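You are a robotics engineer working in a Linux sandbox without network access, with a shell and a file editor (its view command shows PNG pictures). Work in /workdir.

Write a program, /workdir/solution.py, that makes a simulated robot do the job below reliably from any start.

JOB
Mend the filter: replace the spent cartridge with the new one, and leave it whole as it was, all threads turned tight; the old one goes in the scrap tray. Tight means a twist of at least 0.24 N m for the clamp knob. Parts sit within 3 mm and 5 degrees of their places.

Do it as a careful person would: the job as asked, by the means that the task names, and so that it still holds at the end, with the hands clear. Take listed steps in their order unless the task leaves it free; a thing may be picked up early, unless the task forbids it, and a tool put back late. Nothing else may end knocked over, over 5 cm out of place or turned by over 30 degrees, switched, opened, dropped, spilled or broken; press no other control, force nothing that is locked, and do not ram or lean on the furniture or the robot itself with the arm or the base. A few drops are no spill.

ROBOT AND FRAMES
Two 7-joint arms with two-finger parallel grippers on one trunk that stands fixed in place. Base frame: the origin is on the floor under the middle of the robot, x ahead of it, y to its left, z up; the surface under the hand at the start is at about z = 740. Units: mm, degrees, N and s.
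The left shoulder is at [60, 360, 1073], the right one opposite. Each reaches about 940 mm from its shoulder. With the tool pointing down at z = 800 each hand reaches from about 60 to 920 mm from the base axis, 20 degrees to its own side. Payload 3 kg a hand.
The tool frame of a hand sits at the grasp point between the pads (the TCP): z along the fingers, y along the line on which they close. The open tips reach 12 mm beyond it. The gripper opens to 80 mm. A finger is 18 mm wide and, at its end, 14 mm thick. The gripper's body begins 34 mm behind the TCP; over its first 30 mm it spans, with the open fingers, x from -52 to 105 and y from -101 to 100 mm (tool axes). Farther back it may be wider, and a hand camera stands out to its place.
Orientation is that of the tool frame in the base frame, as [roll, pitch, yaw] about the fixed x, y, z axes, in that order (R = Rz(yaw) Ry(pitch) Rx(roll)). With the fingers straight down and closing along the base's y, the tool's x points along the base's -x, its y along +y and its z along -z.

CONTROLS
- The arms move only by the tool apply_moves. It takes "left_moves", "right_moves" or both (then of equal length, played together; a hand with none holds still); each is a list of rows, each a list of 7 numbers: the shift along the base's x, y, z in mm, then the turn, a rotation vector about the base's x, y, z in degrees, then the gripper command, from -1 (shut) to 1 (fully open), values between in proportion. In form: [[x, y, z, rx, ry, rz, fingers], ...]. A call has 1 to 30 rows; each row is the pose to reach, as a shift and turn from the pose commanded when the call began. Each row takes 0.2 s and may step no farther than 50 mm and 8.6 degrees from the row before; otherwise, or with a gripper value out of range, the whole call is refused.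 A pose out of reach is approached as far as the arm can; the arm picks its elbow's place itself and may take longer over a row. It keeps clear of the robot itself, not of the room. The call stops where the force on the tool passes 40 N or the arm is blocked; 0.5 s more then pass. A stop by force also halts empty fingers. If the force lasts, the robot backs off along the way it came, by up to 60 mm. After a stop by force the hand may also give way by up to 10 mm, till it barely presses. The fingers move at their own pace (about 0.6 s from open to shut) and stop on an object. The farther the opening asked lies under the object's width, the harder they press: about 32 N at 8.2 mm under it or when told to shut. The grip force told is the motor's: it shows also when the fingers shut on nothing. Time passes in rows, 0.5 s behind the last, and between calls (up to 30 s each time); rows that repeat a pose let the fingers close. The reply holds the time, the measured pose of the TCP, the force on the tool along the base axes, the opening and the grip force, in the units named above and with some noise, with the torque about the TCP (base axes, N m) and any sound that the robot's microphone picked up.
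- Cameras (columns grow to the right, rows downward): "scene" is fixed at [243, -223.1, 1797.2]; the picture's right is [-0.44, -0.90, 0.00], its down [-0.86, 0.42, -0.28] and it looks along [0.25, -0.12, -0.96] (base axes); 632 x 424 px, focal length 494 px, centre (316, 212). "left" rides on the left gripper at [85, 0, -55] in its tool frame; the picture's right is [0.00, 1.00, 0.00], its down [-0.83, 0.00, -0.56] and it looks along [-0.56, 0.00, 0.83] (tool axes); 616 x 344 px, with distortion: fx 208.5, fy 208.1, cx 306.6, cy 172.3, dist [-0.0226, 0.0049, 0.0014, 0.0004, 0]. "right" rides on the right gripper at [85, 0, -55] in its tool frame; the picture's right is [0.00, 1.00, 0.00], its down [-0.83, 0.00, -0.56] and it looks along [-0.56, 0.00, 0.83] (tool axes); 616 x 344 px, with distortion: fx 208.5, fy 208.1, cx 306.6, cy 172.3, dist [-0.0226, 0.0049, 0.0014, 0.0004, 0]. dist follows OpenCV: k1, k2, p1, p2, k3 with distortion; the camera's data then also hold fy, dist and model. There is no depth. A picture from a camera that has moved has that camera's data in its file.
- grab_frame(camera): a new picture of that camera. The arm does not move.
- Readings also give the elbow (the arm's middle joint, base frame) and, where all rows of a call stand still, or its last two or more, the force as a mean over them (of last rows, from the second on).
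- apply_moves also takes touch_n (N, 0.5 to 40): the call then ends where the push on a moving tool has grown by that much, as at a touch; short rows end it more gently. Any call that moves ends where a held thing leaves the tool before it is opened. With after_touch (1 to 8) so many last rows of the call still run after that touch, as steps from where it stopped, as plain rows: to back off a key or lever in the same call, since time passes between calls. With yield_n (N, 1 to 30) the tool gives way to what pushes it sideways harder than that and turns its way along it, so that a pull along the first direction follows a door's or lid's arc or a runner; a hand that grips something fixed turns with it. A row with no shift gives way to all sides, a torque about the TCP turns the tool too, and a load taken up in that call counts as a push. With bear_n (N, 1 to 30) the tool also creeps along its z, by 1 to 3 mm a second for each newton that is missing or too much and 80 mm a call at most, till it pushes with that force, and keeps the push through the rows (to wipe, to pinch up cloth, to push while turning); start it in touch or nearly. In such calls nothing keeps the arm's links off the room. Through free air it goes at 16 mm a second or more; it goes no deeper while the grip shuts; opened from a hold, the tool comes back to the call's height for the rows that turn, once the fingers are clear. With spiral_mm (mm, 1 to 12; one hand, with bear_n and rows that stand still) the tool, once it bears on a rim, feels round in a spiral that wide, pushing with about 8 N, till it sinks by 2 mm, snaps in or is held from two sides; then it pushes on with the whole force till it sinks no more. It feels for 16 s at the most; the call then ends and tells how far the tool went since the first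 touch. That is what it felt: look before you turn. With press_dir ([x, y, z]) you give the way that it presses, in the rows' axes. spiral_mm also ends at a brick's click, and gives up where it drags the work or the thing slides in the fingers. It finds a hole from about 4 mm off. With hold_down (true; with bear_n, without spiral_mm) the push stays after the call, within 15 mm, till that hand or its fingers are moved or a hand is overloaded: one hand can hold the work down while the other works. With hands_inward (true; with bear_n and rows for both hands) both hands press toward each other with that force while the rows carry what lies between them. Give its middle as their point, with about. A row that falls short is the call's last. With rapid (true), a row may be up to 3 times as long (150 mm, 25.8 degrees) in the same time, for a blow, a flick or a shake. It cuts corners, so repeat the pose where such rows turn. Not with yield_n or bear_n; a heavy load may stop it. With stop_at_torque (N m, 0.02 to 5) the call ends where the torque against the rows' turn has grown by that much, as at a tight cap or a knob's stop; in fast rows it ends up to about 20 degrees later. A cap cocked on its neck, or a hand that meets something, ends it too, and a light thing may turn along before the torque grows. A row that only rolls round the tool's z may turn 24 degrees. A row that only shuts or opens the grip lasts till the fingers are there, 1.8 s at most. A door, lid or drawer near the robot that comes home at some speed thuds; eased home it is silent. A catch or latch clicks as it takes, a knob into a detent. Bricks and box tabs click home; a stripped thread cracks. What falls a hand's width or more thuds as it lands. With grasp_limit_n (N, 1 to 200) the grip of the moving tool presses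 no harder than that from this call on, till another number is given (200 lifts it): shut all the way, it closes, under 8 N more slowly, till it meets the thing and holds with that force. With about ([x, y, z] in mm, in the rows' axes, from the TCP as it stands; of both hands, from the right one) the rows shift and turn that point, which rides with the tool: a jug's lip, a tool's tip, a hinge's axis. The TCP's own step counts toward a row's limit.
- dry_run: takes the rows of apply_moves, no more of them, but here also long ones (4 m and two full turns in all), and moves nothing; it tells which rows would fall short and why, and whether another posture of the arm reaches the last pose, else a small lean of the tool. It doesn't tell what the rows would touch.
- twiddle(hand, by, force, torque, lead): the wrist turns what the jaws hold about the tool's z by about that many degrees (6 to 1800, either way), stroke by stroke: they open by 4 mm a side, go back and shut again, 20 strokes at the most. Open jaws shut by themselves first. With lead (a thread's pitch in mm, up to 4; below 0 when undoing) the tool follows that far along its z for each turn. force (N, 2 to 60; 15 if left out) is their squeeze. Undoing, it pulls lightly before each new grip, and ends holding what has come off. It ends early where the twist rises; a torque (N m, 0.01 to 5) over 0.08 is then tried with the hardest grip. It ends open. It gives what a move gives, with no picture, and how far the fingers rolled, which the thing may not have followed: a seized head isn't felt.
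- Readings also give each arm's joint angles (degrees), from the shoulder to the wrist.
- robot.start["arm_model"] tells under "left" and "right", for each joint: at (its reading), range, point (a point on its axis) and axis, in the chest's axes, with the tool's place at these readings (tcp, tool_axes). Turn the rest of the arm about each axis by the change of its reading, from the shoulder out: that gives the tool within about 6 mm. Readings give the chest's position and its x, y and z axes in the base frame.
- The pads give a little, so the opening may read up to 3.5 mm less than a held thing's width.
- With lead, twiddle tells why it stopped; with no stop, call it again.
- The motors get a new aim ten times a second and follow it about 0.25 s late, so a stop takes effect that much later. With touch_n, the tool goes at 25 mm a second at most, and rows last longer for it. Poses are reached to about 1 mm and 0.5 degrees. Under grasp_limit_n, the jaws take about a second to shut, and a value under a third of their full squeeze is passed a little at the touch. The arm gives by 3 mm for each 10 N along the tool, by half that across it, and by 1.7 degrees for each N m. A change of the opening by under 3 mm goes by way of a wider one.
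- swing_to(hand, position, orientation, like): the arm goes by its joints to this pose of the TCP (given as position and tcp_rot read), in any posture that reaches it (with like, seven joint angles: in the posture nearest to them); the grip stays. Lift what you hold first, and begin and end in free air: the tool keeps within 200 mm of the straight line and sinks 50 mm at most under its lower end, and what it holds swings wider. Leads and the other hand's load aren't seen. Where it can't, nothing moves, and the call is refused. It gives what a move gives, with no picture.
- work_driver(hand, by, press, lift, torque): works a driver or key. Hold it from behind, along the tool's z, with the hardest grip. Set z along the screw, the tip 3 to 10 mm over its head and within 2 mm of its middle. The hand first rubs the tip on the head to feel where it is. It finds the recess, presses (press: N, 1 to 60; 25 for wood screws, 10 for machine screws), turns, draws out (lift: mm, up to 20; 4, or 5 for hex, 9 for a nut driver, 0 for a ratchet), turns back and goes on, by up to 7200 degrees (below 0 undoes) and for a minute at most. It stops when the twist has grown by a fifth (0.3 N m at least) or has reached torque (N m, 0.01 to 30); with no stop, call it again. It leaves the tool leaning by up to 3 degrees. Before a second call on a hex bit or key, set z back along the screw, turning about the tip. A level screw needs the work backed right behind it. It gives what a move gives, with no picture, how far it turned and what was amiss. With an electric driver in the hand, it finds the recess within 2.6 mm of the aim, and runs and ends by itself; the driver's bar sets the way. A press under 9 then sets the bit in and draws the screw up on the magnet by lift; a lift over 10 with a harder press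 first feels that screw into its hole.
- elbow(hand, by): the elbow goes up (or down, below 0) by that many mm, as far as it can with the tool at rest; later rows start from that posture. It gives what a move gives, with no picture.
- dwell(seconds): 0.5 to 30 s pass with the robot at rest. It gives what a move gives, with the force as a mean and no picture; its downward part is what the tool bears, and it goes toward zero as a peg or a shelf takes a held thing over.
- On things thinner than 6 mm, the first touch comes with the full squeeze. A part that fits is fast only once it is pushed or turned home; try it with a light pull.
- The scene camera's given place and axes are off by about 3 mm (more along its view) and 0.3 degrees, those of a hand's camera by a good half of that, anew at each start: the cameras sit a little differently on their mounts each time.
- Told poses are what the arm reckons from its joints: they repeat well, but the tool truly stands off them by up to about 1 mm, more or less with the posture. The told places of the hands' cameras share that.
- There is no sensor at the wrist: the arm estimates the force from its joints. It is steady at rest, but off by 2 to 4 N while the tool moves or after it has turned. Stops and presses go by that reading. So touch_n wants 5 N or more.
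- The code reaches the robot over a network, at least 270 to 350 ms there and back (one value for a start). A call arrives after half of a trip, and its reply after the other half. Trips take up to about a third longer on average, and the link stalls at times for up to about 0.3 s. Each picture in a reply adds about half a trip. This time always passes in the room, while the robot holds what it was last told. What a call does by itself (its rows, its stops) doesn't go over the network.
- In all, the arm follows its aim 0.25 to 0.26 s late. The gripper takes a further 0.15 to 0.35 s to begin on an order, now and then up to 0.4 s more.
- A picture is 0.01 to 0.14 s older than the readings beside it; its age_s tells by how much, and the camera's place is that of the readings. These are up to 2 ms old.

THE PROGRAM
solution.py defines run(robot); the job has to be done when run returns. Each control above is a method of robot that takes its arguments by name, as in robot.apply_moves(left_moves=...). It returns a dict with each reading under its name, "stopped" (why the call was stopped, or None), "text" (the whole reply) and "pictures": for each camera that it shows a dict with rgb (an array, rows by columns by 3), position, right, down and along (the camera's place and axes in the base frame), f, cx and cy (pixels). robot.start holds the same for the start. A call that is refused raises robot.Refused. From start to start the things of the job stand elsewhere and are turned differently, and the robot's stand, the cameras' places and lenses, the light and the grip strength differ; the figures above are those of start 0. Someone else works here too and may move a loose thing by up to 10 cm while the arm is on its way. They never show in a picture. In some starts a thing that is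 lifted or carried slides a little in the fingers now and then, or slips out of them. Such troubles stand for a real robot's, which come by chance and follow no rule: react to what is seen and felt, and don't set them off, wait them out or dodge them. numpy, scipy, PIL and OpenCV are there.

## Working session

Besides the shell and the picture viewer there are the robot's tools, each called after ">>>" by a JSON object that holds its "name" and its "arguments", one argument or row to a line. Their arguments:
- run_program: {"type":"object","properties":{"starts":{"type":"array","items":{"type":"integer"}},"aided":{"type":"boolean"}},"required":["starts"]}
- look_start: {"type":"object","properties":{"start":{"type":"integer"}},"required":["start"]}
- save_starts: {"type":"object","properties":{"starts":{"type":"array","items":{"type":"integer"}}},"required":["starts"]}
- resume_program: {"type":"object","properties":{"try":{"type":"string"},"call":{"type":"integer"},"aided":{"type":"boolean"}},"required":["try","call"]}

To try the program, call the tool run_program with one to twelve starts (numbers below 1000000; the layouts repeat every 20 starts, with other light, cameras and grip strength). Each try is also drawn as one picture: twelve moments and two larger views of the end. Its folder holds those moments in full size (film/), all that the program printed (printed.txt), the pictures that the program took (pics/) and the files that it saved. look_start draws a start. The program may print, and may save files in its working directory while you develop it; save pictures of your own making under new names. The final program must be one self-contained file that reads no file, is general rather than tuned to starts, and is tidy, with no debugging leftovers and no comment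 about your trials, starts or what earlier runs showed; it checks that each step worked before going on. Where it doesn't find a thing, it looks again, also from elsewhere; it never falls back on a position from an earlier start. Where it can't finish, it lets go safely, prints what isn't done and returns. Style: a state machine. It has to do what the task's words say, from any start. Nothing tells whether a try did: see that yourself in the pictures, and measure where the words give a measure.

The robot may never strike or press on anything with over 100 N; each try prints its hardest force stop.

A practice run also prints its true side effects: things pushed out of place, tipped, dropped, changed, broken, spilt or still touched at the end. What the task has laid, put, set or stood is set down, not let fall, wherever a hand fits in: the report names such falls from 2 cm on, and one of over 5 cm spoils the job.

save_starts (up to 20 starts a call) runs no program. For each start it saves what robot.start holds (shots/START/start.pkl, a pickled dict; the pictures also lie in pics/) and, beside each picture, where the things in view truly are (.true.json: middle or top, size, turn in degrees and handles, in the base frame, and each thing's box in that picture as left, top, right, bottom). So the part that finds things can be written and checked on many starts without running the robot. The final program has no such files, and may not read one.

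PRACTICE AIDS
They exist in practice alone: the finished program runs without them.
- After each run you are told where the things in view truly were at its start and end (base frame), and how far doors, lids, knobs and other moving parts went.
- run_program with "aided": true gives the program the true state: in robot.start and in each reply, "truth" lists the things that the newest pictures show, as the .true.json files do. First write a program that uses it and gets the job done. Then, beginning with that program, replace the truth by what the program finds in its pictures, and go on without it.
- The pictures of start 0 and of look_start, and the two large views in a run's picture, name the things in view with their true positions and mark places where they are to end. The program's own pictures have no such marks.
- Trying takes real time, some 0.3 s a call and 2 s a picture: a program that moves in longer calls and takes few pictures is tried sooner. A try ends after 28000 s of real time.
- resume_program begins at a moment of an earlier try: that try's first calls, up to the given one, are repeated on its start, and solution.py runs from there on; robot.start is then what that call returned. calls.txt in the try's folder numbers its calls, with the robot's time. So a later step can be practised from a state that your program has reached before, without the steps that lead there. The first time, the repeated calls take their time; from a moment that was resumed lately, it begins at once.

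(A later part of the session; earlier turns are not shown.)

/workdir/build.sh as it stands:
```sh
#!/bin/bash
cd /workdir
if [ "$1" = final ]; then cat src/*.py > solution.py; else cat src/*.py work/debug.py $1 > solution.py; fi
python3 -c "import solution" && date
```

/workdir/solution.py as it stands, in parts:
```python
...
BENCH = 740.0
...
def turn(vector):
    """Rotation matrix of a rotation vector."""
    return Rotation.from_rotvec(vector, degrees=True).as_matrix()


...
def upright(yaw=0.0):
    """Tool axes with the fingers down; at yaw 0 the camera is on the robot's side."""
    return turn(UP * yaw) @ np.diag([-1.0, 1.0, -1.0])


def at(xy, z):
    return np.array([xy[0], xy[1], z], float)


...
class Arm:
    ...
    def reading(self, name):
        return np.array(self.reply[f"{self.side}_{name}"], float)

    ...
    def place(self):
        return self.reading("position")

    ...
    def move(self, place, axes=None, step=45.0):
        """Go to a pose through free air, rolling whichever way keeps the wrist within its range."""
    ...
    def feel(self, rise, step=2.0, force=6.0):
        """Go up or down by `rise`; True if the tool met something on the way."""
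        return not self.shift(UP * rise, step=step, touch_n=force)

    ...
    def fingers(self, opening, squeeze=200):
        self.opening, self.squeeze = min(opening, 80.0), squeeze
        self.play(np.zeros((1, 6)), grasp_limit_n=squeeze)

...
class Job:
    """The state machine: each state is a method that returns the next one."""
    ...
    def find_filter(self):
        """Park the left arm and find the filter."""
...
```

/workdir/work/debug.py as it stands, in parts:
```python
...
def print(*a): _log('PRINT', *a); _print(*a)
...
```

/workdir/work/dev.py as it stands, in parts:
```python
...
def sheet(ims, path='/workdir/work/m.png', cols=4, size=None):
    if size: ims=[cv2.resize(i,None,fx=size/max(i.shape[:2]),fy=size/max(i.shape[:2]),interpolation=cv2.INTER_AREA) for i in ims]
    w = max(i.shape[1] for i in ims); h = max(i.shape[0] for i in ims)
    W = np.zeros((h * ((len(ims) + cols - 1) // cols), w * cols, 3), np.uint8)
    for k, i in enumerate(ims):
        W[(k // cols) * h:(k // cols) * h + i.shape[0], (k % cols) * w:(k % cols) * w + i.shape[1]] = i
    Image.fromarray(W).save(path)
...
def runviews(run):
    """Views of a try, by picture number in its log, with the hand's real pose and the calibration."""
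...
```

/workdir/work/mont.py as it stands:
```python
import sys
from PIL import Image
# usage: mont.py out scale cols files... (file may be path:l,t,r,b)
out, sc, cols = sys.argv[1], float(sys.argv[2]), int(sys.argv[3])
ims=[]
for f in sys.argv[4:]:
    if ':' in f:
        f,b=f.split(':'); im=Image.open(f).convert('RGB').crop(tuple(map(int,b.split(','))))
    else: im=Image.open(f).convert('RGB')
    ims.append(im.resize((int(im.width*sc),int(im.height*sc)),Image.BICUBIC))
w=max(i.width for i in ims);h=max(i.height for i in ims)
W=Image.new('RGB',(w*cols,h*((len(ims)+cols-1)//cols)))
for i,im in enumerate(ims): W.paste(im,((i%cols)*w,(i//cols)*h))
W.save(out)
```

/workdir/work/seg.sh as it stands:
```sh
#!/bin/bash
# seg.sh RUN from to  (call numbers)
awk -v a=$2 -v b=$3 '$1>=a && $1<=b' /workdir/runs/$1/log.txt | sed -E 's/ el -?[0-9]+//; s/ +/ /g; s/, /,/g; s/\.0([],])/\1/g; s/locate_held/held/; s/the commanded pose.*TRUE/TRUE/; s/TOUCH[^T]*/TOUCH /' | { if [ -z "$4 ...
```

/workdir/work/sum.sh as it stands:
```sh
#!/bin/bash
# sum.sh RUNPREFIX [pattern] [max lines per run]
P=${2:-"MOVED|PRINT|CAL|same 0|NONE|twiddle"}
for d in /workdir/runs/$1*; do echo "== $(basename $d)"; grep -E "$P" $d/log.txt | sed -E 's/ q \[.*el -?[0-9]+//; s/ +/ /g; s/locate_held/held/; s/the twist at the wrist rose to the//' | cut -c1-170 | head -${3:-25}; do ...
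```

```bash
cd /workdir; work/sum.sh 011 "MOVED|PRINT|same 0|NONE" | grep -v "MOVED clamp knob.* 92[789]\.\]"; grep -h twiddle runs/011*/log.txt | sed -E 's/.*mv twiddle r (\[[^]]*\]).*fingers rolled/\1/' | cut -c1-170
```

```text
== 011_start10
 79 163.7 held clamp knob foot [-0.01 0.03 16.28] swing -0.1 roll -0.0 same 0 centre [530.49 -59.23 956.2 ] TRUE [530.0, -59.0, 955.0] foot 944.0 tilt 1
109 213.5 held pressure disc foot [-0.02 -0.07 13.47] swing -0.0 roll -0.0 same 0 centre [ 469.75 -118.93 950.65] TRUE [469.0, -119.0, 951.0] foot 945.0 tilt 0
123 238.7 held spent cartridge foot [ -0.83 -0.23 106.34] swing 0.2 roll 0.2 same 0 centre [ 589.03 -396.26 994.84] TRUE [588.0, -396.0, 995.0] foot 945.0 tilt 0
221 459.1 PRINT the clamp knob is not tight yet
225 517.5 PRINT the clamp knob is not tight yet
233 555.6 PRINT done
== 011_start11
 80 167.0 held clamp knob foot [-0.01 0.04 16.56] swing 0.0 roll -0.0 same 0 centre [ 506.39 -238.27 955.54] TRUE [507.0, -238.0, 955.0] foot 944.0 tilt 0
 93 190.4 PRINT the housing slipped out of the fingers
161 313.5 MOVED pressure disc [ 604. -550. 746.] -> [ 652. -579. 746.] 0
162 313.5 PRINT things near the pressure disc have moved
169 324.4 PRINT the fingers met something on the way to the pressure disc
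175 333.4 PRINT the fingers met something on the way to the pressure disc
270 559.3 PRINT done
== 011_start12
 80 166.2 held clamp knob foot [-0. 0.03 18.33] swing 0.0 roll -0.0 same 0 centre [ 405.07 -117.96 954.13] TRUE [406.0, -118.0, 953.0] foot 942.0 tilt 1
180 337.6 held housing foot [ -0.76 0.49 119.14] swing -0.0 roll -0.1 same 0 centre [ 540.45 -134.09 1009.51] TRUE [540.0, -135.0, 1010.0] foot 942.0 tilt 0
198 371.8 PRINT the clamp knob slipped out of the fingers
202 375.8 PRINT not done: the clamp knob lies on its side
== 011_start13
247 511.2 PRINT done
== 011_start14
223 485.4 PRINT the clamp knob is not tight yet
231 535.9 PRINT done
== 011_start15
 77 157.7 held clamp knob foot [-0.01 -0.06 15.59] swing -0.1 roll -0.0 same 0 centre [ 470.32 -281.19 956.7 ] TRUE [470.0, -283.0, 955.0] foot 944.0 tilt 0
124 247.3 MOVED spent cartridge [ 559. -586. 794.] -> [ 561. -590. 794.] 0
162 316.8 PRINT the pressure disc caught on its way down
244 510.9 PRINT done
== 011_start16
245 485.6 PRINT done
== 011_start9
 78 162.2 held clamp knob foot [ 0.01 -0.11 16.52] swing 0.0 roll 0.0 same 0 centre [ 454.58 -176.42 956.59] TRUE [454.0, -174.0, 955.0] foot 944.0 tilt 0
 93 189.2 held housing foot [ -0.32 -0.42 117.18] swing 0.2 roll 0.1 same 0 centre [ 561.97 -175.62 1011.05] TRUE [562.0, -175.0, 1011.0] foot 943.0 tilt 0
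181 329.6 held housing foot [ -0.12 -0.01 116.54] swing -0.0 roll -0.1 same 0 centre [ 539.77 -385.35 1012.73] TRUE [540.0, -385.0, 1013.0] foot 945.0 tilt 0
201 365.9 held clamp knob foot [ 0. -0.07 15.83] swing -0.0 roll 0.0 same 0 centre [ 539.67 -385.39 956.28] TRUE [539.0, -385.0, 956.0] foot 945.0 tilt 0
243 494.1 PRINT done
[590.4, -184.9, 918.5]: 720.0 | strokes: 6 
[590.4, -185.2, 919.0]: 720.0 | strokes: 6 
[590.3, -185.0, 920.9]: 276.0 | strokes: 4 | stopped: the twist at the wrist rose to the torque asked for 
[640.5, -235.1, 920.0]: 441.0 | strokes: 5 | stopped: the twist at the wrist rose to the torque asked for 
[540.9, -134.8, 920.0]: 163.0 | strokes: 4 | stopped: the twist at the wrist rose to the torque asked for 
[590.1, -334.3, 918.4]: 720.0 | strokes: 6 
[590.5, -334.5, 919.3]: 478.0 | strokes: 5 | stopped: the twist at the wrist rose to the torque asked for 
[590.5, -383.8, 919.4]: 420.0 | strokes: 5 | stopped: the twist at the wrist rose to the torque asked for 
[489.8, -184.6, 919.7]: 154.0 | strokes: 4 | stopped: the twist at the wrist rose to the torque asked for 
[539.2, -384.8, 920.3]: 437.0 | strokes: 5 | stopped: the twist at the wrist rose to the torque asked for 
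```

```bash
cd /workdir && W=250 work/seg.sh 011_start11 91 98; echo; work/seg.sh 011_start11 160 181 | grep -v pic; echo; W=250 work/seg.sh 011_start12 196 202; echo; work/seg.sh 011_start10 206 221
```

```text
 91 186.8 mv 1 r [639.9,-235.2,885.7] [-180,0,179.8] F [-0.3,1.7,1.3] gap 59.2 38.0 
 91 186.8 STATE lift ('housing','bench')
 92 186.8 pic #10 
 93 190.4 mv 14 r [639,-235.6,1017.7] [-179.8,0.2,179.9] F [-0.2,1.7,1] gap 0.0 27.4 stopped in row 11 (right hand): the held thing left the tool; TRUE [639,-235,837] foot 770.0 tilt 0
 93 190.4 STATE recover ('housing','bench')
 93 190.4 PRINT the housing slipped out of the fingers
 94 192.1 mv 1 r [639.5,-235.6,1016.8] [-179.8,0.2,179.9] F [-0.4,1.4,1] gap 79.6 0.2 
 95 193.5 mv 3 r [640.5,-236.2,955.5] [-179.8,0.1,179.9] F [0.1,1.2,-0.1] gap 79.6 0.0 
 96 193.5 pic #11 
 96 193.5 STATE take ('housing','bench')
 97 195.2 mv 1 r [639.9,-234.6,958.2] [179.5,0.1,179.9] F [-0.2,1.2,0.8] gap 79.6 0.0 
 98 196.5 mv 2 r [639.9,-235.2,907.2] [179.5,0.1,179.9] F [-0.2,1.9,0] gap 79.6 0.1 

160 310.8 locate pressure disc reach 0 -> [ 603.08 -549.57 740. ] [0. 0. 1.] 0.88 TRUE [604,-550,746] foot 740.0 tilt 0
160 310.8 locate pressure disc reach 0 -> [ 603.06 -549.57 740. ] [0. 0. 1.] 0.88 TRUE [604,-550,746] foot 740.0 tilt 0
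161 313.5 mv 6 r [602.2,-549.3,798] [-180,0,90] F [3.2,-0.8,-1] gap 60.1 0.1 
161 313.5 MOVED pressure disc [ 604. -550. 746.] -> [ 652. -579. 746.] 0
162 313.5 locate pressure disc reach 0 -> None 0.00 TRUE [652,-579,746] foot 740.0 tilt 0
162 313.5 locate pressure disc reach 130 -> [ 652.5 -580.73 740. ] [0. 0. 1.] 0.82 TRUE [652,-579,746] foot 740.0 tilt 0
162 313.5 PRINT things near the pressure disc have moved
162 313.5 STATE take ('pressure disc','rod')
163 316.3 mv 6 r [602.9,-549.4,957] [-180,0,90] F [3.1,-0.7,-1.8] gap 60.1 0.0 
164 317.8 mv 3 r [652.9,-581.2,957.1] [-180,0,90.1] F [1.4,-0.2,-1] gap 60.1 0.0 
165 317.8 locate pressure disc reach 0 -> [ 651.62 -579.32 740. ] [0. 0. 1.] 0.88 TRUE [652,-579,746] foot 740.0 tilt 0
165 317.8 locate pressure disc reach 0 -> [ 651.62 -579.32 740. ] [0. 0. 1.] 0.88 TRUE [652,-579,746] foot 740.0 tilt 0
166 320.6 mv 6 r [651.5,-579.2,798.3] [-180,0,90] F [2.7,-0.5,-1.3] gap 60.1 0.1 
167 320.6 locate pressure disc reach 0 -> [ 652.11 -580.1 740. ] [0. 0. 1.] 0.86 TRUE [652,-579,746] foot 740.0 tilt 0
168 322.4 mv 1 r [652.2,-580.4,773.3] [-180,0,90] F [2.6,-1.1,-1] gap 60.1 0.2 
169 324.4 mv 5 r [652.3,-580.7,758.8] [179.7,0.1,90] F [0.8,-1.3,-0.1] gap 60.1 0.0 stopped in row 5 TOUCH 
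169 324.4 PRINT the fingers met something on the way to the pressure disc
169 324.4 STATE take ('pressure disc','rod')
170 326.6 mv 7 r [652.2,-579.7,957] [179.8,0.1,90] F [1,-1,-1.6] gap 60.1 0.2 
171 326.6 locate pressure disc reach 0 -> [ 651.66 -579.3 740. ] [0. 0. 1.] 0.88 TRUE [652,-579,746] foot 740.0 tilt 0
171 326.6 locate pressure disc reach 0 -> [ 651.69 -579.3 740. ] [0. 0. 1.] 0.88 TRUE [652,-579,746] foot 740.0 tilt 0
172 329.3 mv 6 r [651.5,-579.2,798.2] [179.8,0.1,90] F [0.5,1,0.1] gap 60.1 0.0 
173 329.3 locate pressure disc reach 0 -> [ 651.95 -580.17 740. ] [0. 0. 1.] 0.86 TRUE [652,-579,746] foot 740.0 tilt 0
174 330.9 mv 1 r [652.1,-580.1,774.4] [179.7,0.1,90] F [-0.4,0.1,-0.4] gap 60.1 0.0 
175 333.4 mv 6 r [652.6,-580.3,755.8] [179.7,0.3,90] F [0.6,-0.9,0.7] gap 60.1 0.0 stopped in row 6 TOUCH 
175 333.4 PRINT the fingers met something on the way to the pressure disc
175 333.4 STATE take ('pressure disc','rod')
176 335.8 mv 8 r [652.3,-580,956.9] [179.9,0.1,90.1] F [1.1,-1.4,-0.9] gap 60.1 0.0 
177 336.9 mv 1 r [652.3,-579.9,956.7] [180,0.1,90.1] F [1.6,-1.5,-0.8] gap 60.1 0.0 
178 336.9 locate pressure disc reach 0 -> [ 651.65 -579.38 740. ] [0. 0. 1.] 0.88 TRUE [652,-579,746] foot 740.0 tilt 0
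178 336.9 locate pressure disc reach 0 -> [ 651.65 -579.35 740. ] [0. 0. 1.] 0.88 TRUE [652,-579,746] foot 740.0 tilt 0
179 339.6 mv 6 r [651.9,-579,799.4] [179.9,0.1,90.1] F [1.7,0,1.1] gap 60.1 0.1 
180 339.6 locate pressure disc reach 0 -> [ 652.23 -579.87 740. ] [0. 0. 1.] 0.86 TRUE [652,-579,746] foot 740.0 tilt 0
181 341.4 mv 1 r [652.1,-580,773.8] [179.9,0.1,90.1] F [1.4,-0.4,1] gap 60.1 0.0 

196 368.8 mv 1 r [407.3,-117.8,755.6] [180,-0.2,180] F [0.2,-1.1,-0.6] gap 33.8 33.5 
196 368.8 STATE lift ('clamp knob','rod')
197 368.8 pic #36 
197 368.8 STATE fit ('clamp knob','rod')
198 371.8 mv 8 r [405.7,-118.2,922.9] [179.8,0.3,-179.8] F [-1.3,-3.3,-0.3] gap 0.0 25.9 stopped in row 8 (right hand): the held thing left the tool; TRUE [401,-150,757] foot 733.0 tilt 90
198 371.8 STATE recover ('clamp knob','rod')
198 371.8 PRINT the clamp knob slipped out of the fingers
199 373.4 mv 1 r [407.2,-118.6,922.3] [179.8,0.2,-179.9] F [-0.4,-2.7,-0.3] gap 79.7 0.0 
200 374.7 mv 2 r [407.5,-118.3,956] [179.8,0.2,-179.9] F [0.6,-3.1,-1.9] gap 79.7 0.1 
201 375.8 mv 1 r [405.9,-118.2,957.1] [179.8,0.2,-179.9] F [0.5,-4.1,-1.7] gap 79.7 0.1 
202 375.8 pic #37 
202 375.8 locate clamp knob reach 130 -> [ 400.74 -154.53 740. ] [0. 0. 1.] 0.49 TRUE [401,-150,757] foot 733.0 tilt 90
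202 375.8 locate clamp knob reach 400 -> [ 564.6 -110.24 757.6 ] [-0.06 1. 0. ] 0.75 TRUE [401,-150,757] foot 733.0 tilt 90
202 375.8 PRINT not done: the clamp knob lies on its side

206 375.7 mv 1 r [591,-185.1,928.2] [-180,0,179.9] F [-0.9,-1.3,-0.1] gap 54.7 0.2 
207 376.9 mv 1 r [591,-185.1,928.2] [-180,0,179.9] F [-0.6,-1.1,0] gap 45.8 0.0 
208 379.6 mv 9 r [590.5,-185.2,928.6] [179.8,0,5.1] F [-1,0.2,-5.5] gap 45.8 0.1 
209 381.6 mv 1 r [590.5,-185,928.8] [179.8,0,4.8] F [-1.2,0.4,-5.6] gap 34.6 11.0 
210 385.2 mv 11 r [590.1,-184.9,927.7] [179.9,0.1,132.7] F [1.7,-1.1,7.3] gap 34.2 10.9 stopped in row 11 (right hand): the torque grew by the amount asked; the commanded pose is now the measured one 
211 386.8 mv 1 r [590.1,-184.9,927.7] [179.9,0.1,132.7] F [1.2,-1.9,6.7] gap 33.9 36.9 
212 388.4 mv 3 r [590.1,-184.9,927.7] [179.9,0.1,132.7] F [-0.7,0.5,-0.3] gap 33.9 36.7 stopped in row 3 TOUCH 
213 389.4 mv 1 r [590.1,-184.9,927.7] [179.9,0.1,132.7] F [0.1,0.5,-0.2] gap 33.9 37.0 
213 389.4 STATE run_down ('clamp knob','rod')
214 390.8 mv 1 r [590.9,-185.7,927.6] [179.9,0.1,132.7] F [-0.1,0,-0.2] gap 45.8 0.1 
215 393.8 mv 11 r [591.1,-185.3,927.5] [179.8,0.1,3.7] F [-1.5,0.8,-5] gap 45.8 0.1 
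216 395.9 mv 1 r [590.9,-185.2,927.6] [179.8,0.1,3.3] F [-1.2,1.9,-4.7] gap 35.5 10.8 
217 399.8 mv 11 r [590,-184.8,926.9] [179.8,0.1,128] F [1,-0.6,5.4] gap 35.5 11.3 stopped in row 11 (right hand): the torque grew by the amount asked; the commanded pose is now the measured one 
217 399.8 STATE tighten ('clamp knob','rod')
218 401.3 mv 1 r [590,-184.9,926.9] [179.7,0.1,127.8] F [0.7,-0.3,5.2] gap 46.7 0.1 
219 403.3 mv 6 r [590.3,-184.7,927.1] [179.8,0,-100.8] F [-0.2,-0.2,0.1] gap 46.7 0.0 
220 404.3 mv 1 r [590.3,-185.3,920.7] [179.8,0,-101.4] F [-0.3,-1.5,-0.2] gap 46.7 0.0 
221 459.1 mv twiddle r [590.4,-184.9,918.5] [179.8,0,-101.4] F [0,0,-0.8] gap 51.8 0.0 fingers rolled: 720.0 | strokes: 6 
221 459.1 PRINT the clamp knob is not tight yet
221 459.1 STATE tighten ('clamp knob','rod')
```

```bash
cd /workdir/work && ls ../runs/011_start11/film | tr '\n' ' '; python3 - <<'E'
from dev import *
V=runviews('011_start11'); W=runviews('011_start12')
for line in open('/workdir/runs/011_start11/log.txt'):
    if line.split()[0] in('165','167') and 'pic' in line: print(line)
a=[np.array(Image.open(V[k][0]).convert('RGB')) for k in (2,28,29)]+[np.array(Image.open(W[37][0]).convert('RGB'))]
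sheet([cv2.resize(i,None,fx=1.4,fy=1.4,interpolation=cv2.INTER_CUBIC) for i in a],cols=2)
E
../work/seg.sh 011_start11 168 169 q; ../work/seg.sh 011_start11 182 183 q
```

```text
00_0s.png 01_29s.png 02_52s.png 03_76s.png 04_101s.png 05_129s.png 06_174s.png 07_218s.png 08_278s.png 09_348s.png 10_438s.png 11_559s.png 165 317.8   pic #28 

167 320.6   pic #29 

168 322.4 mv 1 r [652.2,-580.4,773.3] [-180,0,90] F [2.6,-1.1,-1] gap 60.1 0.2 q [-27,41,6,107,-8,33,75] 
169 324.4 mv 5 r [652.3,-580.7,758.8] [179.7,0.1,90] F [0.8,-1.3,-0.1] gap 60.1 0.0 q [-26,42,6,106,-8,31,75] stopped in row 5 TOUCH 
169 324.4 PRINT the fingers met something on the way to the pressure disc
169 324.4 STATE take ('pressure disc','rod')
182 343.5 mv 6 r [652,-580.4,754.3] [179.7,0.1,90.1] F [-0.9,-0.9,2.5] gap 60.1 0.0 q [-25,43,4,106,-6,30,73] 
183 345.4 mv 1 r [652.2,-580,753.6] [179.9,-0.1,90.1] F [1.3,0.5,-0.1] gap 39.1 37.9 q [-25,43,4,106,-5,31,73] 
183 345.4 STATE lift ('pressure disc','rod')
```

View /workdir/work/m.png

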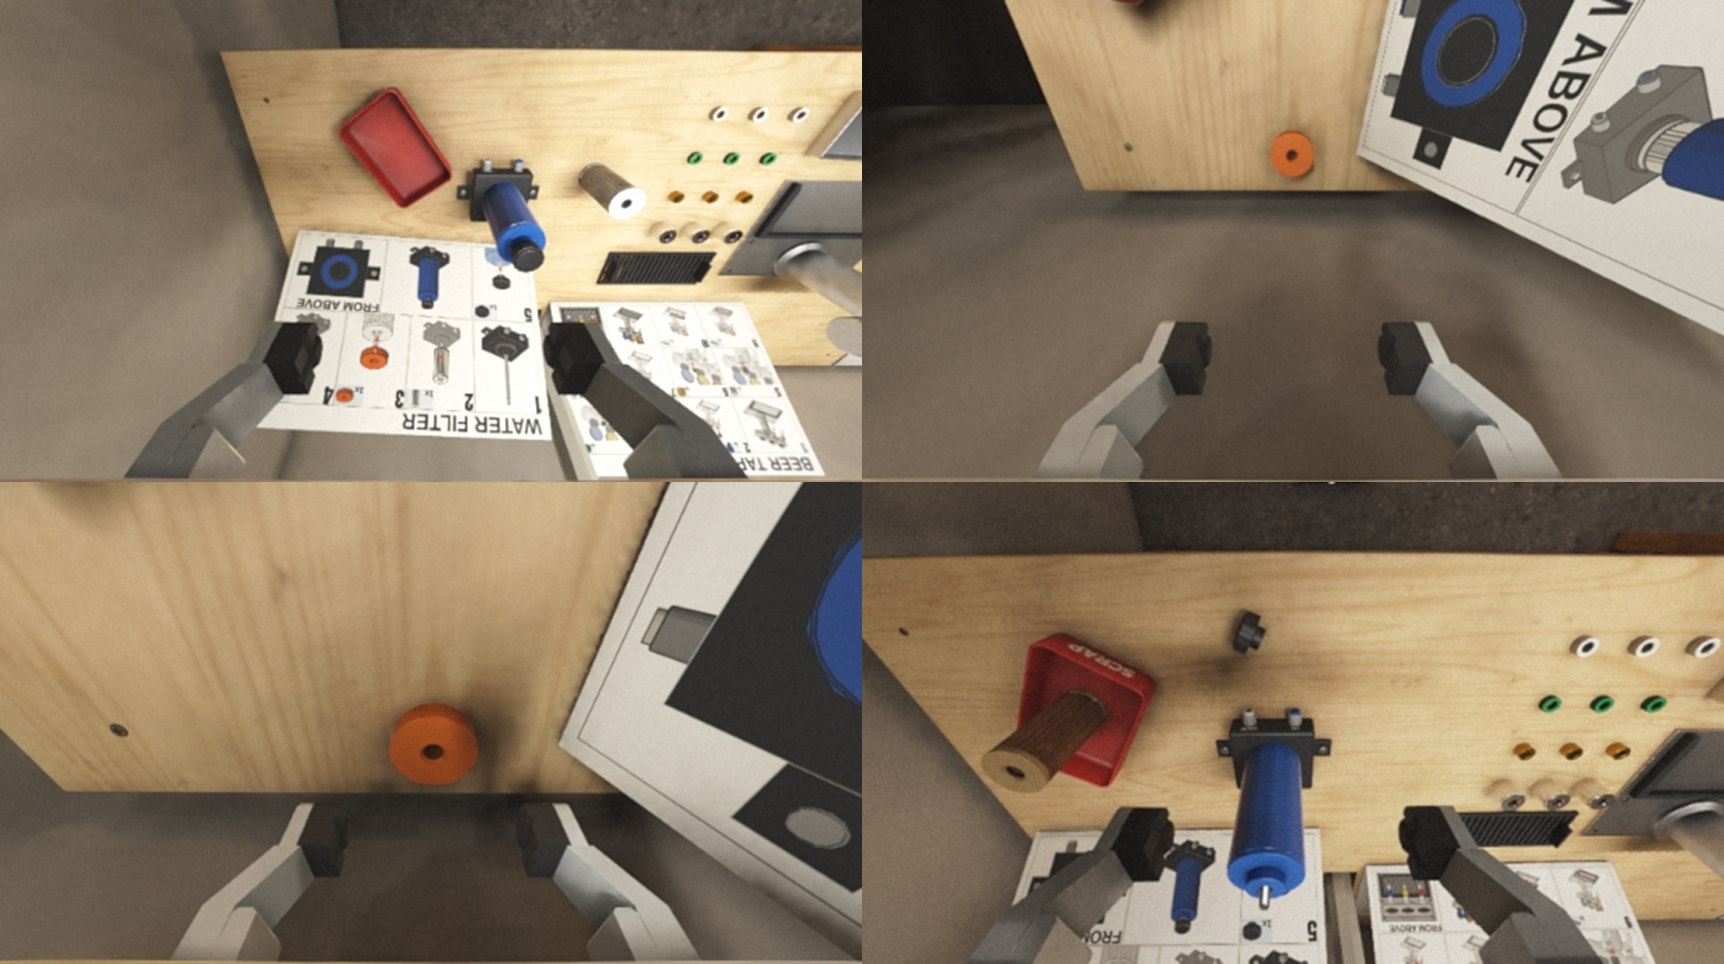

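```bash
cd /workdir && cat > work/x_probe.py <<'E'

def _run(robot):
    job = Job(robot); a = job.arm
    job.find_filter()
    print(robot.start['arm_model']['right'])
    a.fingers(36)
    spot = np.array([520., 40.])
    for yaw, leans in ((0, (20, 30, 40, 50)), (179, (40, 50, 60, 70))):
        a.move(at(spot, 1000), upright(yaw))
        for lean in leans:
            R = turn([0, -lean, 0]) @ upright(yaw)
            s, c = np.sin(np.radians(lean)), np.cos(np.radians(lean))
            h = max((105 if yaw == 0 else 52) * s - 34 * c, 15)
            a.move(at(spot, 860), R)
            a.move(at(spot, BENCH + h + 18))
            t = a.feel(-60, step=2.0, force=6.0)
            print('PROBE yaw', yaw, 'lean', lean, 'box says', round(h, 1), 'touch', t, round(a.place[2] - BENCH, 1), 'tips', round(12 * c + 9 * s, 1), a.reading('joint angles'), a.reading('wrist_torque'))
            a.move(at(spot, 860))
        a.move(at(spot, 1000), upright(yaw))
    first = True
    for xy in ((380, -150), (450, -450), (520, 0), (600, -300), (680, -80)):
        a.move(at(xy, 1000), upright(0))
        out = []
        for side in (1, -1):
            for d in range(0, 360, 45):
                # hand displaced toward d; side 1: camera high
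                yaw = (d + (0 if side == 1 else 180) + 100) % 360 - 100
                R1 = upright(yaw); R2 = turn(45 * np.array([-np.sin(np.radians(d)), np.cos(np.radians(d)), 0])) @ R1
                rv = lambda R: list(Rotation.from_matrix(R @ a.aim_axes.T).as_rotvec(degrees=True))
                rows = [[0, 0, 0, *rv(upright(yaw / 2)), 0], [0, 0, 0, *rv(R1), 0], [0, 0, 0, *rv(R2), 0], [0, 0, -235 if side == 1 else -170, *rv(R2), 0]]
                r = robot.dry_run(right_moves=rows)
                if first: print({k: v for k, v in r.items() if k != 'truth'}); first = False
                print('DRY', xy, side, d, r['text'][:260].replace('\n', ' | '))
E
./build.sh work/x_probe.py; sed -i 's/^def print(\*a): _log(.PRINT., \*a); _print(\*a)/def print(*a): _log("PRINT", *a); _print(*a) if not str(a[0]).startswith("DRY") else 0/' solution.py
```

```text
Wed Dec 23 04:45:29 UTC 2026
```

>>> {"name": "run_program", "arguments": {
  "starts": [2],
  "aided": true
}}

```text
start 2: the program ran to its end; ended at 142 s after 126 calls; force stops 0; side effects: none; picture: runs/012_start2/film.png
truly, at the start (base frame, mm): new cartridge middle [652.0, -98.0, 790.0], turned -76.0 degrees; filter housing middle [540.0, -135.0, 837.0], turned -90.0 degrees; clamp knob middle [540.0, -135.0, 916.0], turned -90.0 degrees; scrap tray top [566.0, -287.0, 744.0], turned 97.0 degrees; tap bonnet middle [610.0, 164.0, 755.0], turned 90.0 degrees; brass collar middle [545.0, 164.0, 746.0], turned 90.0 degrees; scrap tray middle [566.0, -287.0, 757.0], turned -83.0 degrees; tap bonnet middle [610.0, 222.0, 755.0], turned 90.0 degrees; seal ring middle [480.0, 164.0, 744.0], turned 90.0 degrees; brass collar middle [545.0, 222.0, 746.0], turned 90.0 degrees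; seal ring middle [480.0, 222.0, 744.0], turned 90.0 degrees; ball washer middle [415.0, 164.0, 745.0], turned 90.0 degrees; water filter leaflet middle [809.0, -270.0, 873.0], turned -89.0 degrees; tap bonnet middle [610.0, 280.0, 755.0], turned 90.0 degrees; brass collar middle [545.0, 280.0, 746.0], turned 90.0 degrees; drip grille middle [702.0, 197.0, 751.0], turned -90.0 degrees
truly, at the end (base frame, mm): new cartridge middle [652.0, -98.0, 790.0], turned -76.0 degrees; filter housing middle [540.0, -135.0, 837.0], turned -90.0 degrees; clamp knob middle [540.0, -135.0, 916.0], turned -90.0 degrees; scrap tray top [566.0, -287.0, 744.0], turned 97.0 degrees; water filter leaflet middle [809.0, -270.0, 873.0], turned -89.0 degrees; scrap tray middle [566.0, -287.0, 757.0], turned -83.0 degrees; tap bonnet middle [610.0, 164.0, 755.0], turned 90.0 degrees; brass collar middle [545.0, 164.0, 746.0], turned 90.0 degrees; drip grille middle [702.0, 197.0, 751.0], turned -90.0 degrees; tap bonnet middle [610.0, 222.0, 755.0], turned 90.0 degrees; beer tap leaflet middle [889.0, 220.0, 873.0], turned -90.0 degrees; seal ring middle [480.0, 164.0, 744.0], turned 90.0 degrees; brass collar middle [545.0, 222.0, 746.0], turned 90.0 degrees; tap bonnet middle [610.0, 280.0, 755.0], turned 90.0 degrees; ball washer middle [415.0, 164.0, 745.0], turned 90.0 degrees; seal ring middle [480.0, 222.0, 744.0], turned 90.0 degrees
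{'at': [0.0, -13.13, -0.57, 123.92, -0.13, 69.23, -0.52], 'range': [[-164.0, 164.0], [-99.0, 99.0], [-164.0, 164.0], [6.0, 174.0], [-164.0, 164.0], [-33.0, 179.0], [-209.0, 119.0]], 'point': [[60.0, -360.0, 0.0], [60.0, -360.0, 0.0], [-11.8, -360.0, 307.7], [68.6, -360.8, 326.5], [456.8, -364.5, 267.3], [456.8, -364.5, 267.3], [544.8, -365.2, 160.3]], 'axis': [[0.0, 0.0, 1.0], [0.0, 1.0, 0.0], [-0.2272, 0.0, 0.9739], [0.0097, 1.0, 0.0023], [0.9348, -0.0083, -0.355], [0.0089, 1.0, 0.0002], [-0.0004, 0.0002, -1.0]], 'slides': [False, False, False, False, False, False, False], 'tcp': [544.7, -365.2, 60.3], 'tool_axes': [[-1.0, -0.0002, 0.0004], [-0.0002, 1.0, 0.0002], [-0.0004, 0.0002, -1.0]]}
PROBE yaw 0 lean 20 box says 15 touch True 14.3 tips 14.4 [ 41.2  39.5  -2.5 116.3 -51.   14.1  88.3] [-0.01 -0.18 -0.12]
PROBE yaw 0 lean 30 box says 23.1 touch True 14.9 tips 14.9 [ 51.6  40.5 -13.3 114.8 -75.9  11.8 116.3] [-0.11 -0.07 -0.02]
PROBE yaw 0 lean 40 box says 41.4 touch True 23.3 tips 15.0 [ 91.5  56.6 -50.7 122.8 -35.5  -8.4 100.9] [-0.14 -0.06  0.05]
PROBE yaw 0 lean 50 box says 58.6 touch True 41.6 tips 14.6 [104.7  68.2 -61.2 125.9 -28.2 -12.2 106.4] [ 0.01  0.15 -0.01]
PROBE yaw 179 lean 40 box says 15 touch True 15.1 tips 15.0 [ 79.7  50.2 -41.8 113.6 -84.2   1.6 -38.7] [0.15 0.02 0.11]
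PROBE yaw 179 lean 50 box says 18.0 touch True 14.9 tips 14.6 [  82.5   50.6  -40.3  112.7 -102.5   13.   -17.4] [ 0.1  -0.33  0.15]
PROBE yaw 179 lean 60 box says 28.0 touch True 22.6 tips 13.8 [  87.1   51.4  -40.8  114.7 -106.5   23.4  -10. ] [ 0.   -0.14 -0.06]
PROBE yaw 179 lean 70 box says 37.2 touch True 33.3 tips 12.6 [  91.3   52.8  -41.2  116.7 -107.    33.9   -5.6] [ 0.04  0.02 -0.16]
{'stopped': None, 'text': 'every row is in reach', 'every row is in reach': '', 'pictures': {}}
```

```bash
cd /workdir && grep DRY runs/012_start2/log.txt | grep -v "every row" | cut -c20-260 | head -30; grep -c DRY runs/012_start2/log.txt; python3 work/mont.py work/m.png 0.75 3 runs/012_start2/film/0[2-7]*
```

```text
 (450, -450) 1 180 right hand would fall short: row 4 (row 4: joint 5 at its end (1 is at the shoulder); short by 68.0 mm and 0.0 degrees; another posture of the arm reaches the last pose)
 (520, 0) 1 225 right hand would fall short: row 2, 3 (row 2: joint 7 at its end (1 is at the shoulder); short by 0.0 mm and 10.0 degrees; another posture of the arm reaches the last pose)
 (520, 0) -1 45 right hand would fall short: row 2, 3, 4 (row 2: joint 7 at its end (1 is at the shoulder); short by 0.0 mm and 10.0 degrees; another posture of the arm reaches the last pose)
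 (600, -300) 1 180 right hand would fall short: row 2, 3, 4 (row 2: joint 7 at its end (1 is at the shoulder); short by 0.0 mm and 21.0 degrees; another posture of the arm reaches the last pose)
 (600, -300) -1 0 right hand would fall short: row 2, 3, 4 (row 2: joint 7 at its end (1 is at the shoulder); short by 0.0 mm and 21.0 degrees; another posture of the arm reaches the last pose)
 (680, -80) 1 0 right hand would fall short: row 3, 4 (row 3: the arm is stretched; short by 1.0 mm and 14.0 degrees; no clear posture reaches the last pose from here; it does with the tool turned by [15.0, -21.0, -15.0] degrees about the ba
 (680, -80) 1 45 right hand would fall short: row 3, 4 (row 3: the arm is stretched; short by 0.0 mm and 15.0 degrees; no clear posture reaches the last pose from here; it does with the tool turned by [21.0, -21.0, 0.0] degrees about the bas
 (680, -80) 1 180 right hand would fall short: row 2, 3 (row 2: joint 7 at its end (1 is at the shoulder); short by 0.0 mm and 51.0 degrees; another posture of the arm reaches the last pose)
 (680, -80) 1 225 right hand would fall short: row 2, 3 (row 2: joint 7 at its end (1 is at the shoulder); short by 0.0 mm and 5.0 degrees; another posture of the arm reaches the last pose)
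 (680, -80) -1 0 right hand would fall short: row 2, 3, 4 (row 2: joint 7 at its end (1 is at the shoulder); short by 0.0 mm and 51.0 degrees; no clear posture reaches the last pose from here; it does with the tool turned by [15.0, -21.0, -1
 (680, -80) -1 45 right hand would fall short: row 2, 3, 4 (row 2: joint 7 at its end (1 is at the shoulder); short by 0.0 mm and 5.0 degrees; no clear posture reaches the last pose from here; it does with the tool turned by [21.0, -21.0, 0.
80
```

View /workdir/work/m.png

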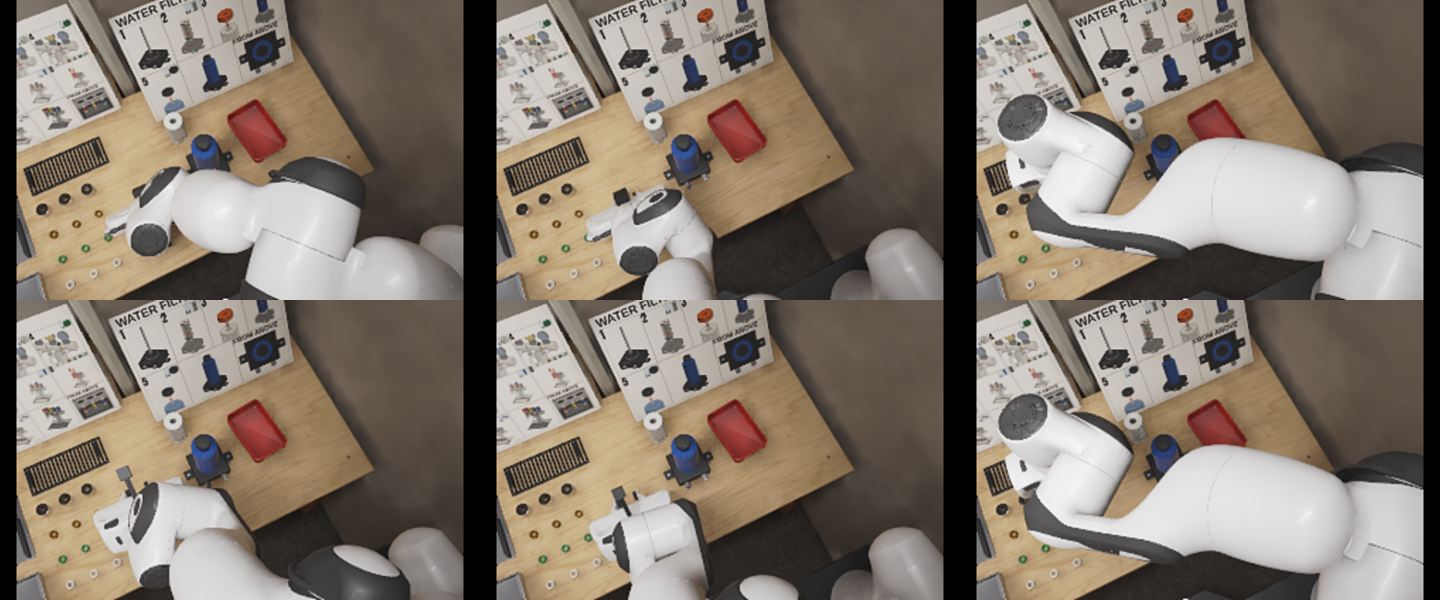

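```bash
cd /workdir && W=170 work/seg.sh 011_start15 118 126 q | grep -v "locate \|pic"; W=170 work/seg.sh 011_start15 158 170 | grep -v pic;  for d in runs/01[01]*; do echo -n "$(basename $d) "; grep -o "el -\?[0-9]*" $d/log.txt | tail -n +3 | awk '{if($2<m||NR==1)m=$2; if($2>M||NR==1)M=$2} END{printf "%d..%d; ",m,M}'; done
```

```text
119 237.8 mv 14 r [591.3,-383.5,1050.6] [179.9,-0.1,-179.9] F [0.2,-0.3,-0.4] gap 45.2 36.9 q [-18,-2,15,123,1,58,-3] TRUE [590,-385,995] foot 945.0 tilt 1
119 237.8 STATE put_in_tray ('spent cartridge','tray')
120 240.2 mv 8 r [559.6,-584.8,1051.2] [-180,0,-165.4] F [1.2,-1.6,-0.5] gap 45.2 36.8 q [-28,1,3,120,0,59,-39] TRUE [558,-587,996] foot 945.0 tilt 1
121 240.2 held spent cartridge foot [ 0. 0. 106.] swing -0.0 roll -0.0 same 1 centre [ 560.54 -584.54 995.07] TRUE [559,-586,995] foot 945.0 tilt 1
121 240.2 locate_tray (array([ 560.15,-584.49]),145) [([561,-584,744],56.0)]
121 240.2 STATE set_down ('spent cartridge','tray')
122 243.2 mv 7 r [560.8,-584.5,865.5] [-180,0.1,-164.9] F [2.3,-1.9,-0.3] gap 45.2 36.4 q [-30,19,6,128,-3,34,-37] TRUE [560,-586,810] foot 760.0 tilt 1
123 246.1 mv 10 r [560.7,-584.7,849.9] [-180,0.1,-164.9] F [-0.5,1.3,1.6] gap 45.2 36.7 q [-30,21,6,128,-4,32,-37] stopped in row 10 TOUCH TRUE [559,-586,794] foot 744.0 
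124 247.3 mv 1 r [560.7,-584.6,849.8] [-180,0.1,-164.9] F [-0.2,1.7,1.8] gap 66.0 0.0 q [-30,21,6,128,-4,32,-37] 
124 247.3 MOVED spent cartridge [ 559. -586. 794.] -> [ 561. -590. 794.] 0
125 248.7 mv 3 r [560,-584.3,919.1] [-180,0,-164.9] F [-0.5,0.9,0] gap 66.0 0.1 q [-30,12,6,127,-2,40,-38] 
158 306.3 mv 8 r [637.5,-232.9,958.7] [180,0.2,-29.8] F [-0.3,-0.8,-0.5] gap 39.1 36.6 TRUE [637,-234,951] foot 945.0 tilt 0
159 312.9 mv 29 r [591.7,-382.9,958.3] [-179.9,0,-179.9] F [-4.7,4.7,4.9] gap 39.1 37.2 TRUE [592,-385,951] foot 945.0 tilt 0
160 312.9 held pressure disc foot [ 0. 0. 13.4] swing -0.0 roll -0.0 same 1 centre [ 591.79 -383.37 951. ] TRUE [592,-385,951] foot 945.0 tilt 0
161 314.5 mv 1 r [591,-383,935.9] [-179.9,0,-179.9] F [-3.8,4.5,5.4] gap 39.1 37.3 TRUE [591,-385,929] foot 923.0 tilt 0
162 316.8 mv 7 r [591.3,-383.7,928.2] [-179.9,0,-179.9] F [-1.2,0.3,-0.8] gap 39.1 36.7 stopped in row 7 TOUCH TRUE [591,-385,921] foot 915.0 tilt 0
162 316.8 PRINT the pressure disc caught on its way down
163 317.8 mv 1 r [591.3,-383.8,932.8] [-179.9,0,-179.9] F [-0.2,-0.4,-1.2] gap 39.1 37.0 TRUE [591,-385,926] foot 919.0 tilt 0
164 317.8 held pressure disc foot [ 0. 0. 13.4] swing -0.0 roll -0.0 same 1 centre [ 591.18 -383.74 925.88] TRUE [591,-385,926] foot 920.0 tilt 0
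165 319.3 mv 1 r [591.4,-383.7,932.9] [-179.9,0,-179.9] F [-0.4,0.3,-1.3] gap 39.1 36.5 TRUE [591,-385,926] foot 920.0 tilt 0
166 321.3 mv 5 r [591.5,-383.8,928.2] [-179.9,0,-179.9] F [-0.7,-0.7,0.9] gap 39.1 37.6 stopped in row 5 TOUCH TRUE [591,-385,921] foot 915.0 tilt 0
167 327.5 mv 3 r [590.3,-383.3,891.2] [179.8,0.1,-179.9] F [-0.2,-0.2,0.9] gap 39.1 37.2 the right tool went since the first touch: [-0.8,0.2,-37] | stopped in row 3 (rig
168 328.9 mv 2 r [590.3,-383.4,891.2] [179.8,0.1,-179.9] F [-0.3,-0.2,0.6] gap 39.1 37.2 stopped in row 2 TOUCH TRUE [591,-385,884] foot 878.0 tilt 0
168 328.9 STATE check_seat ('pressure disc','rod')
169 330.3 mv 1 r [590.3,-383.4,891.2] [179.8,0.1,-179.9] F [-0.2,-0.2,0.5] gap 60.2 0.1 
170 331.7 mv 3 r [590.6,-383.1,956.9] [179.8,0.1,-179.9] F [1.3,0,-0.7] gap 60.2 0.0 
010_start2 -367..-255; 010_start3 -380..-210; 010_start5 -368..-255; 010_start6 -373..-277; 010_start7 -443..-271; 010_start8 -365..-210; 011_start10 -371..-251; 011_start11 -474..-319; 011_start12 -380..-257; 011_start13 -357..-210; 011_start14 -441..-317; 011_start15 -447..-308; 011_start16 -417..-285; 011_start9 -408..-303; 
```

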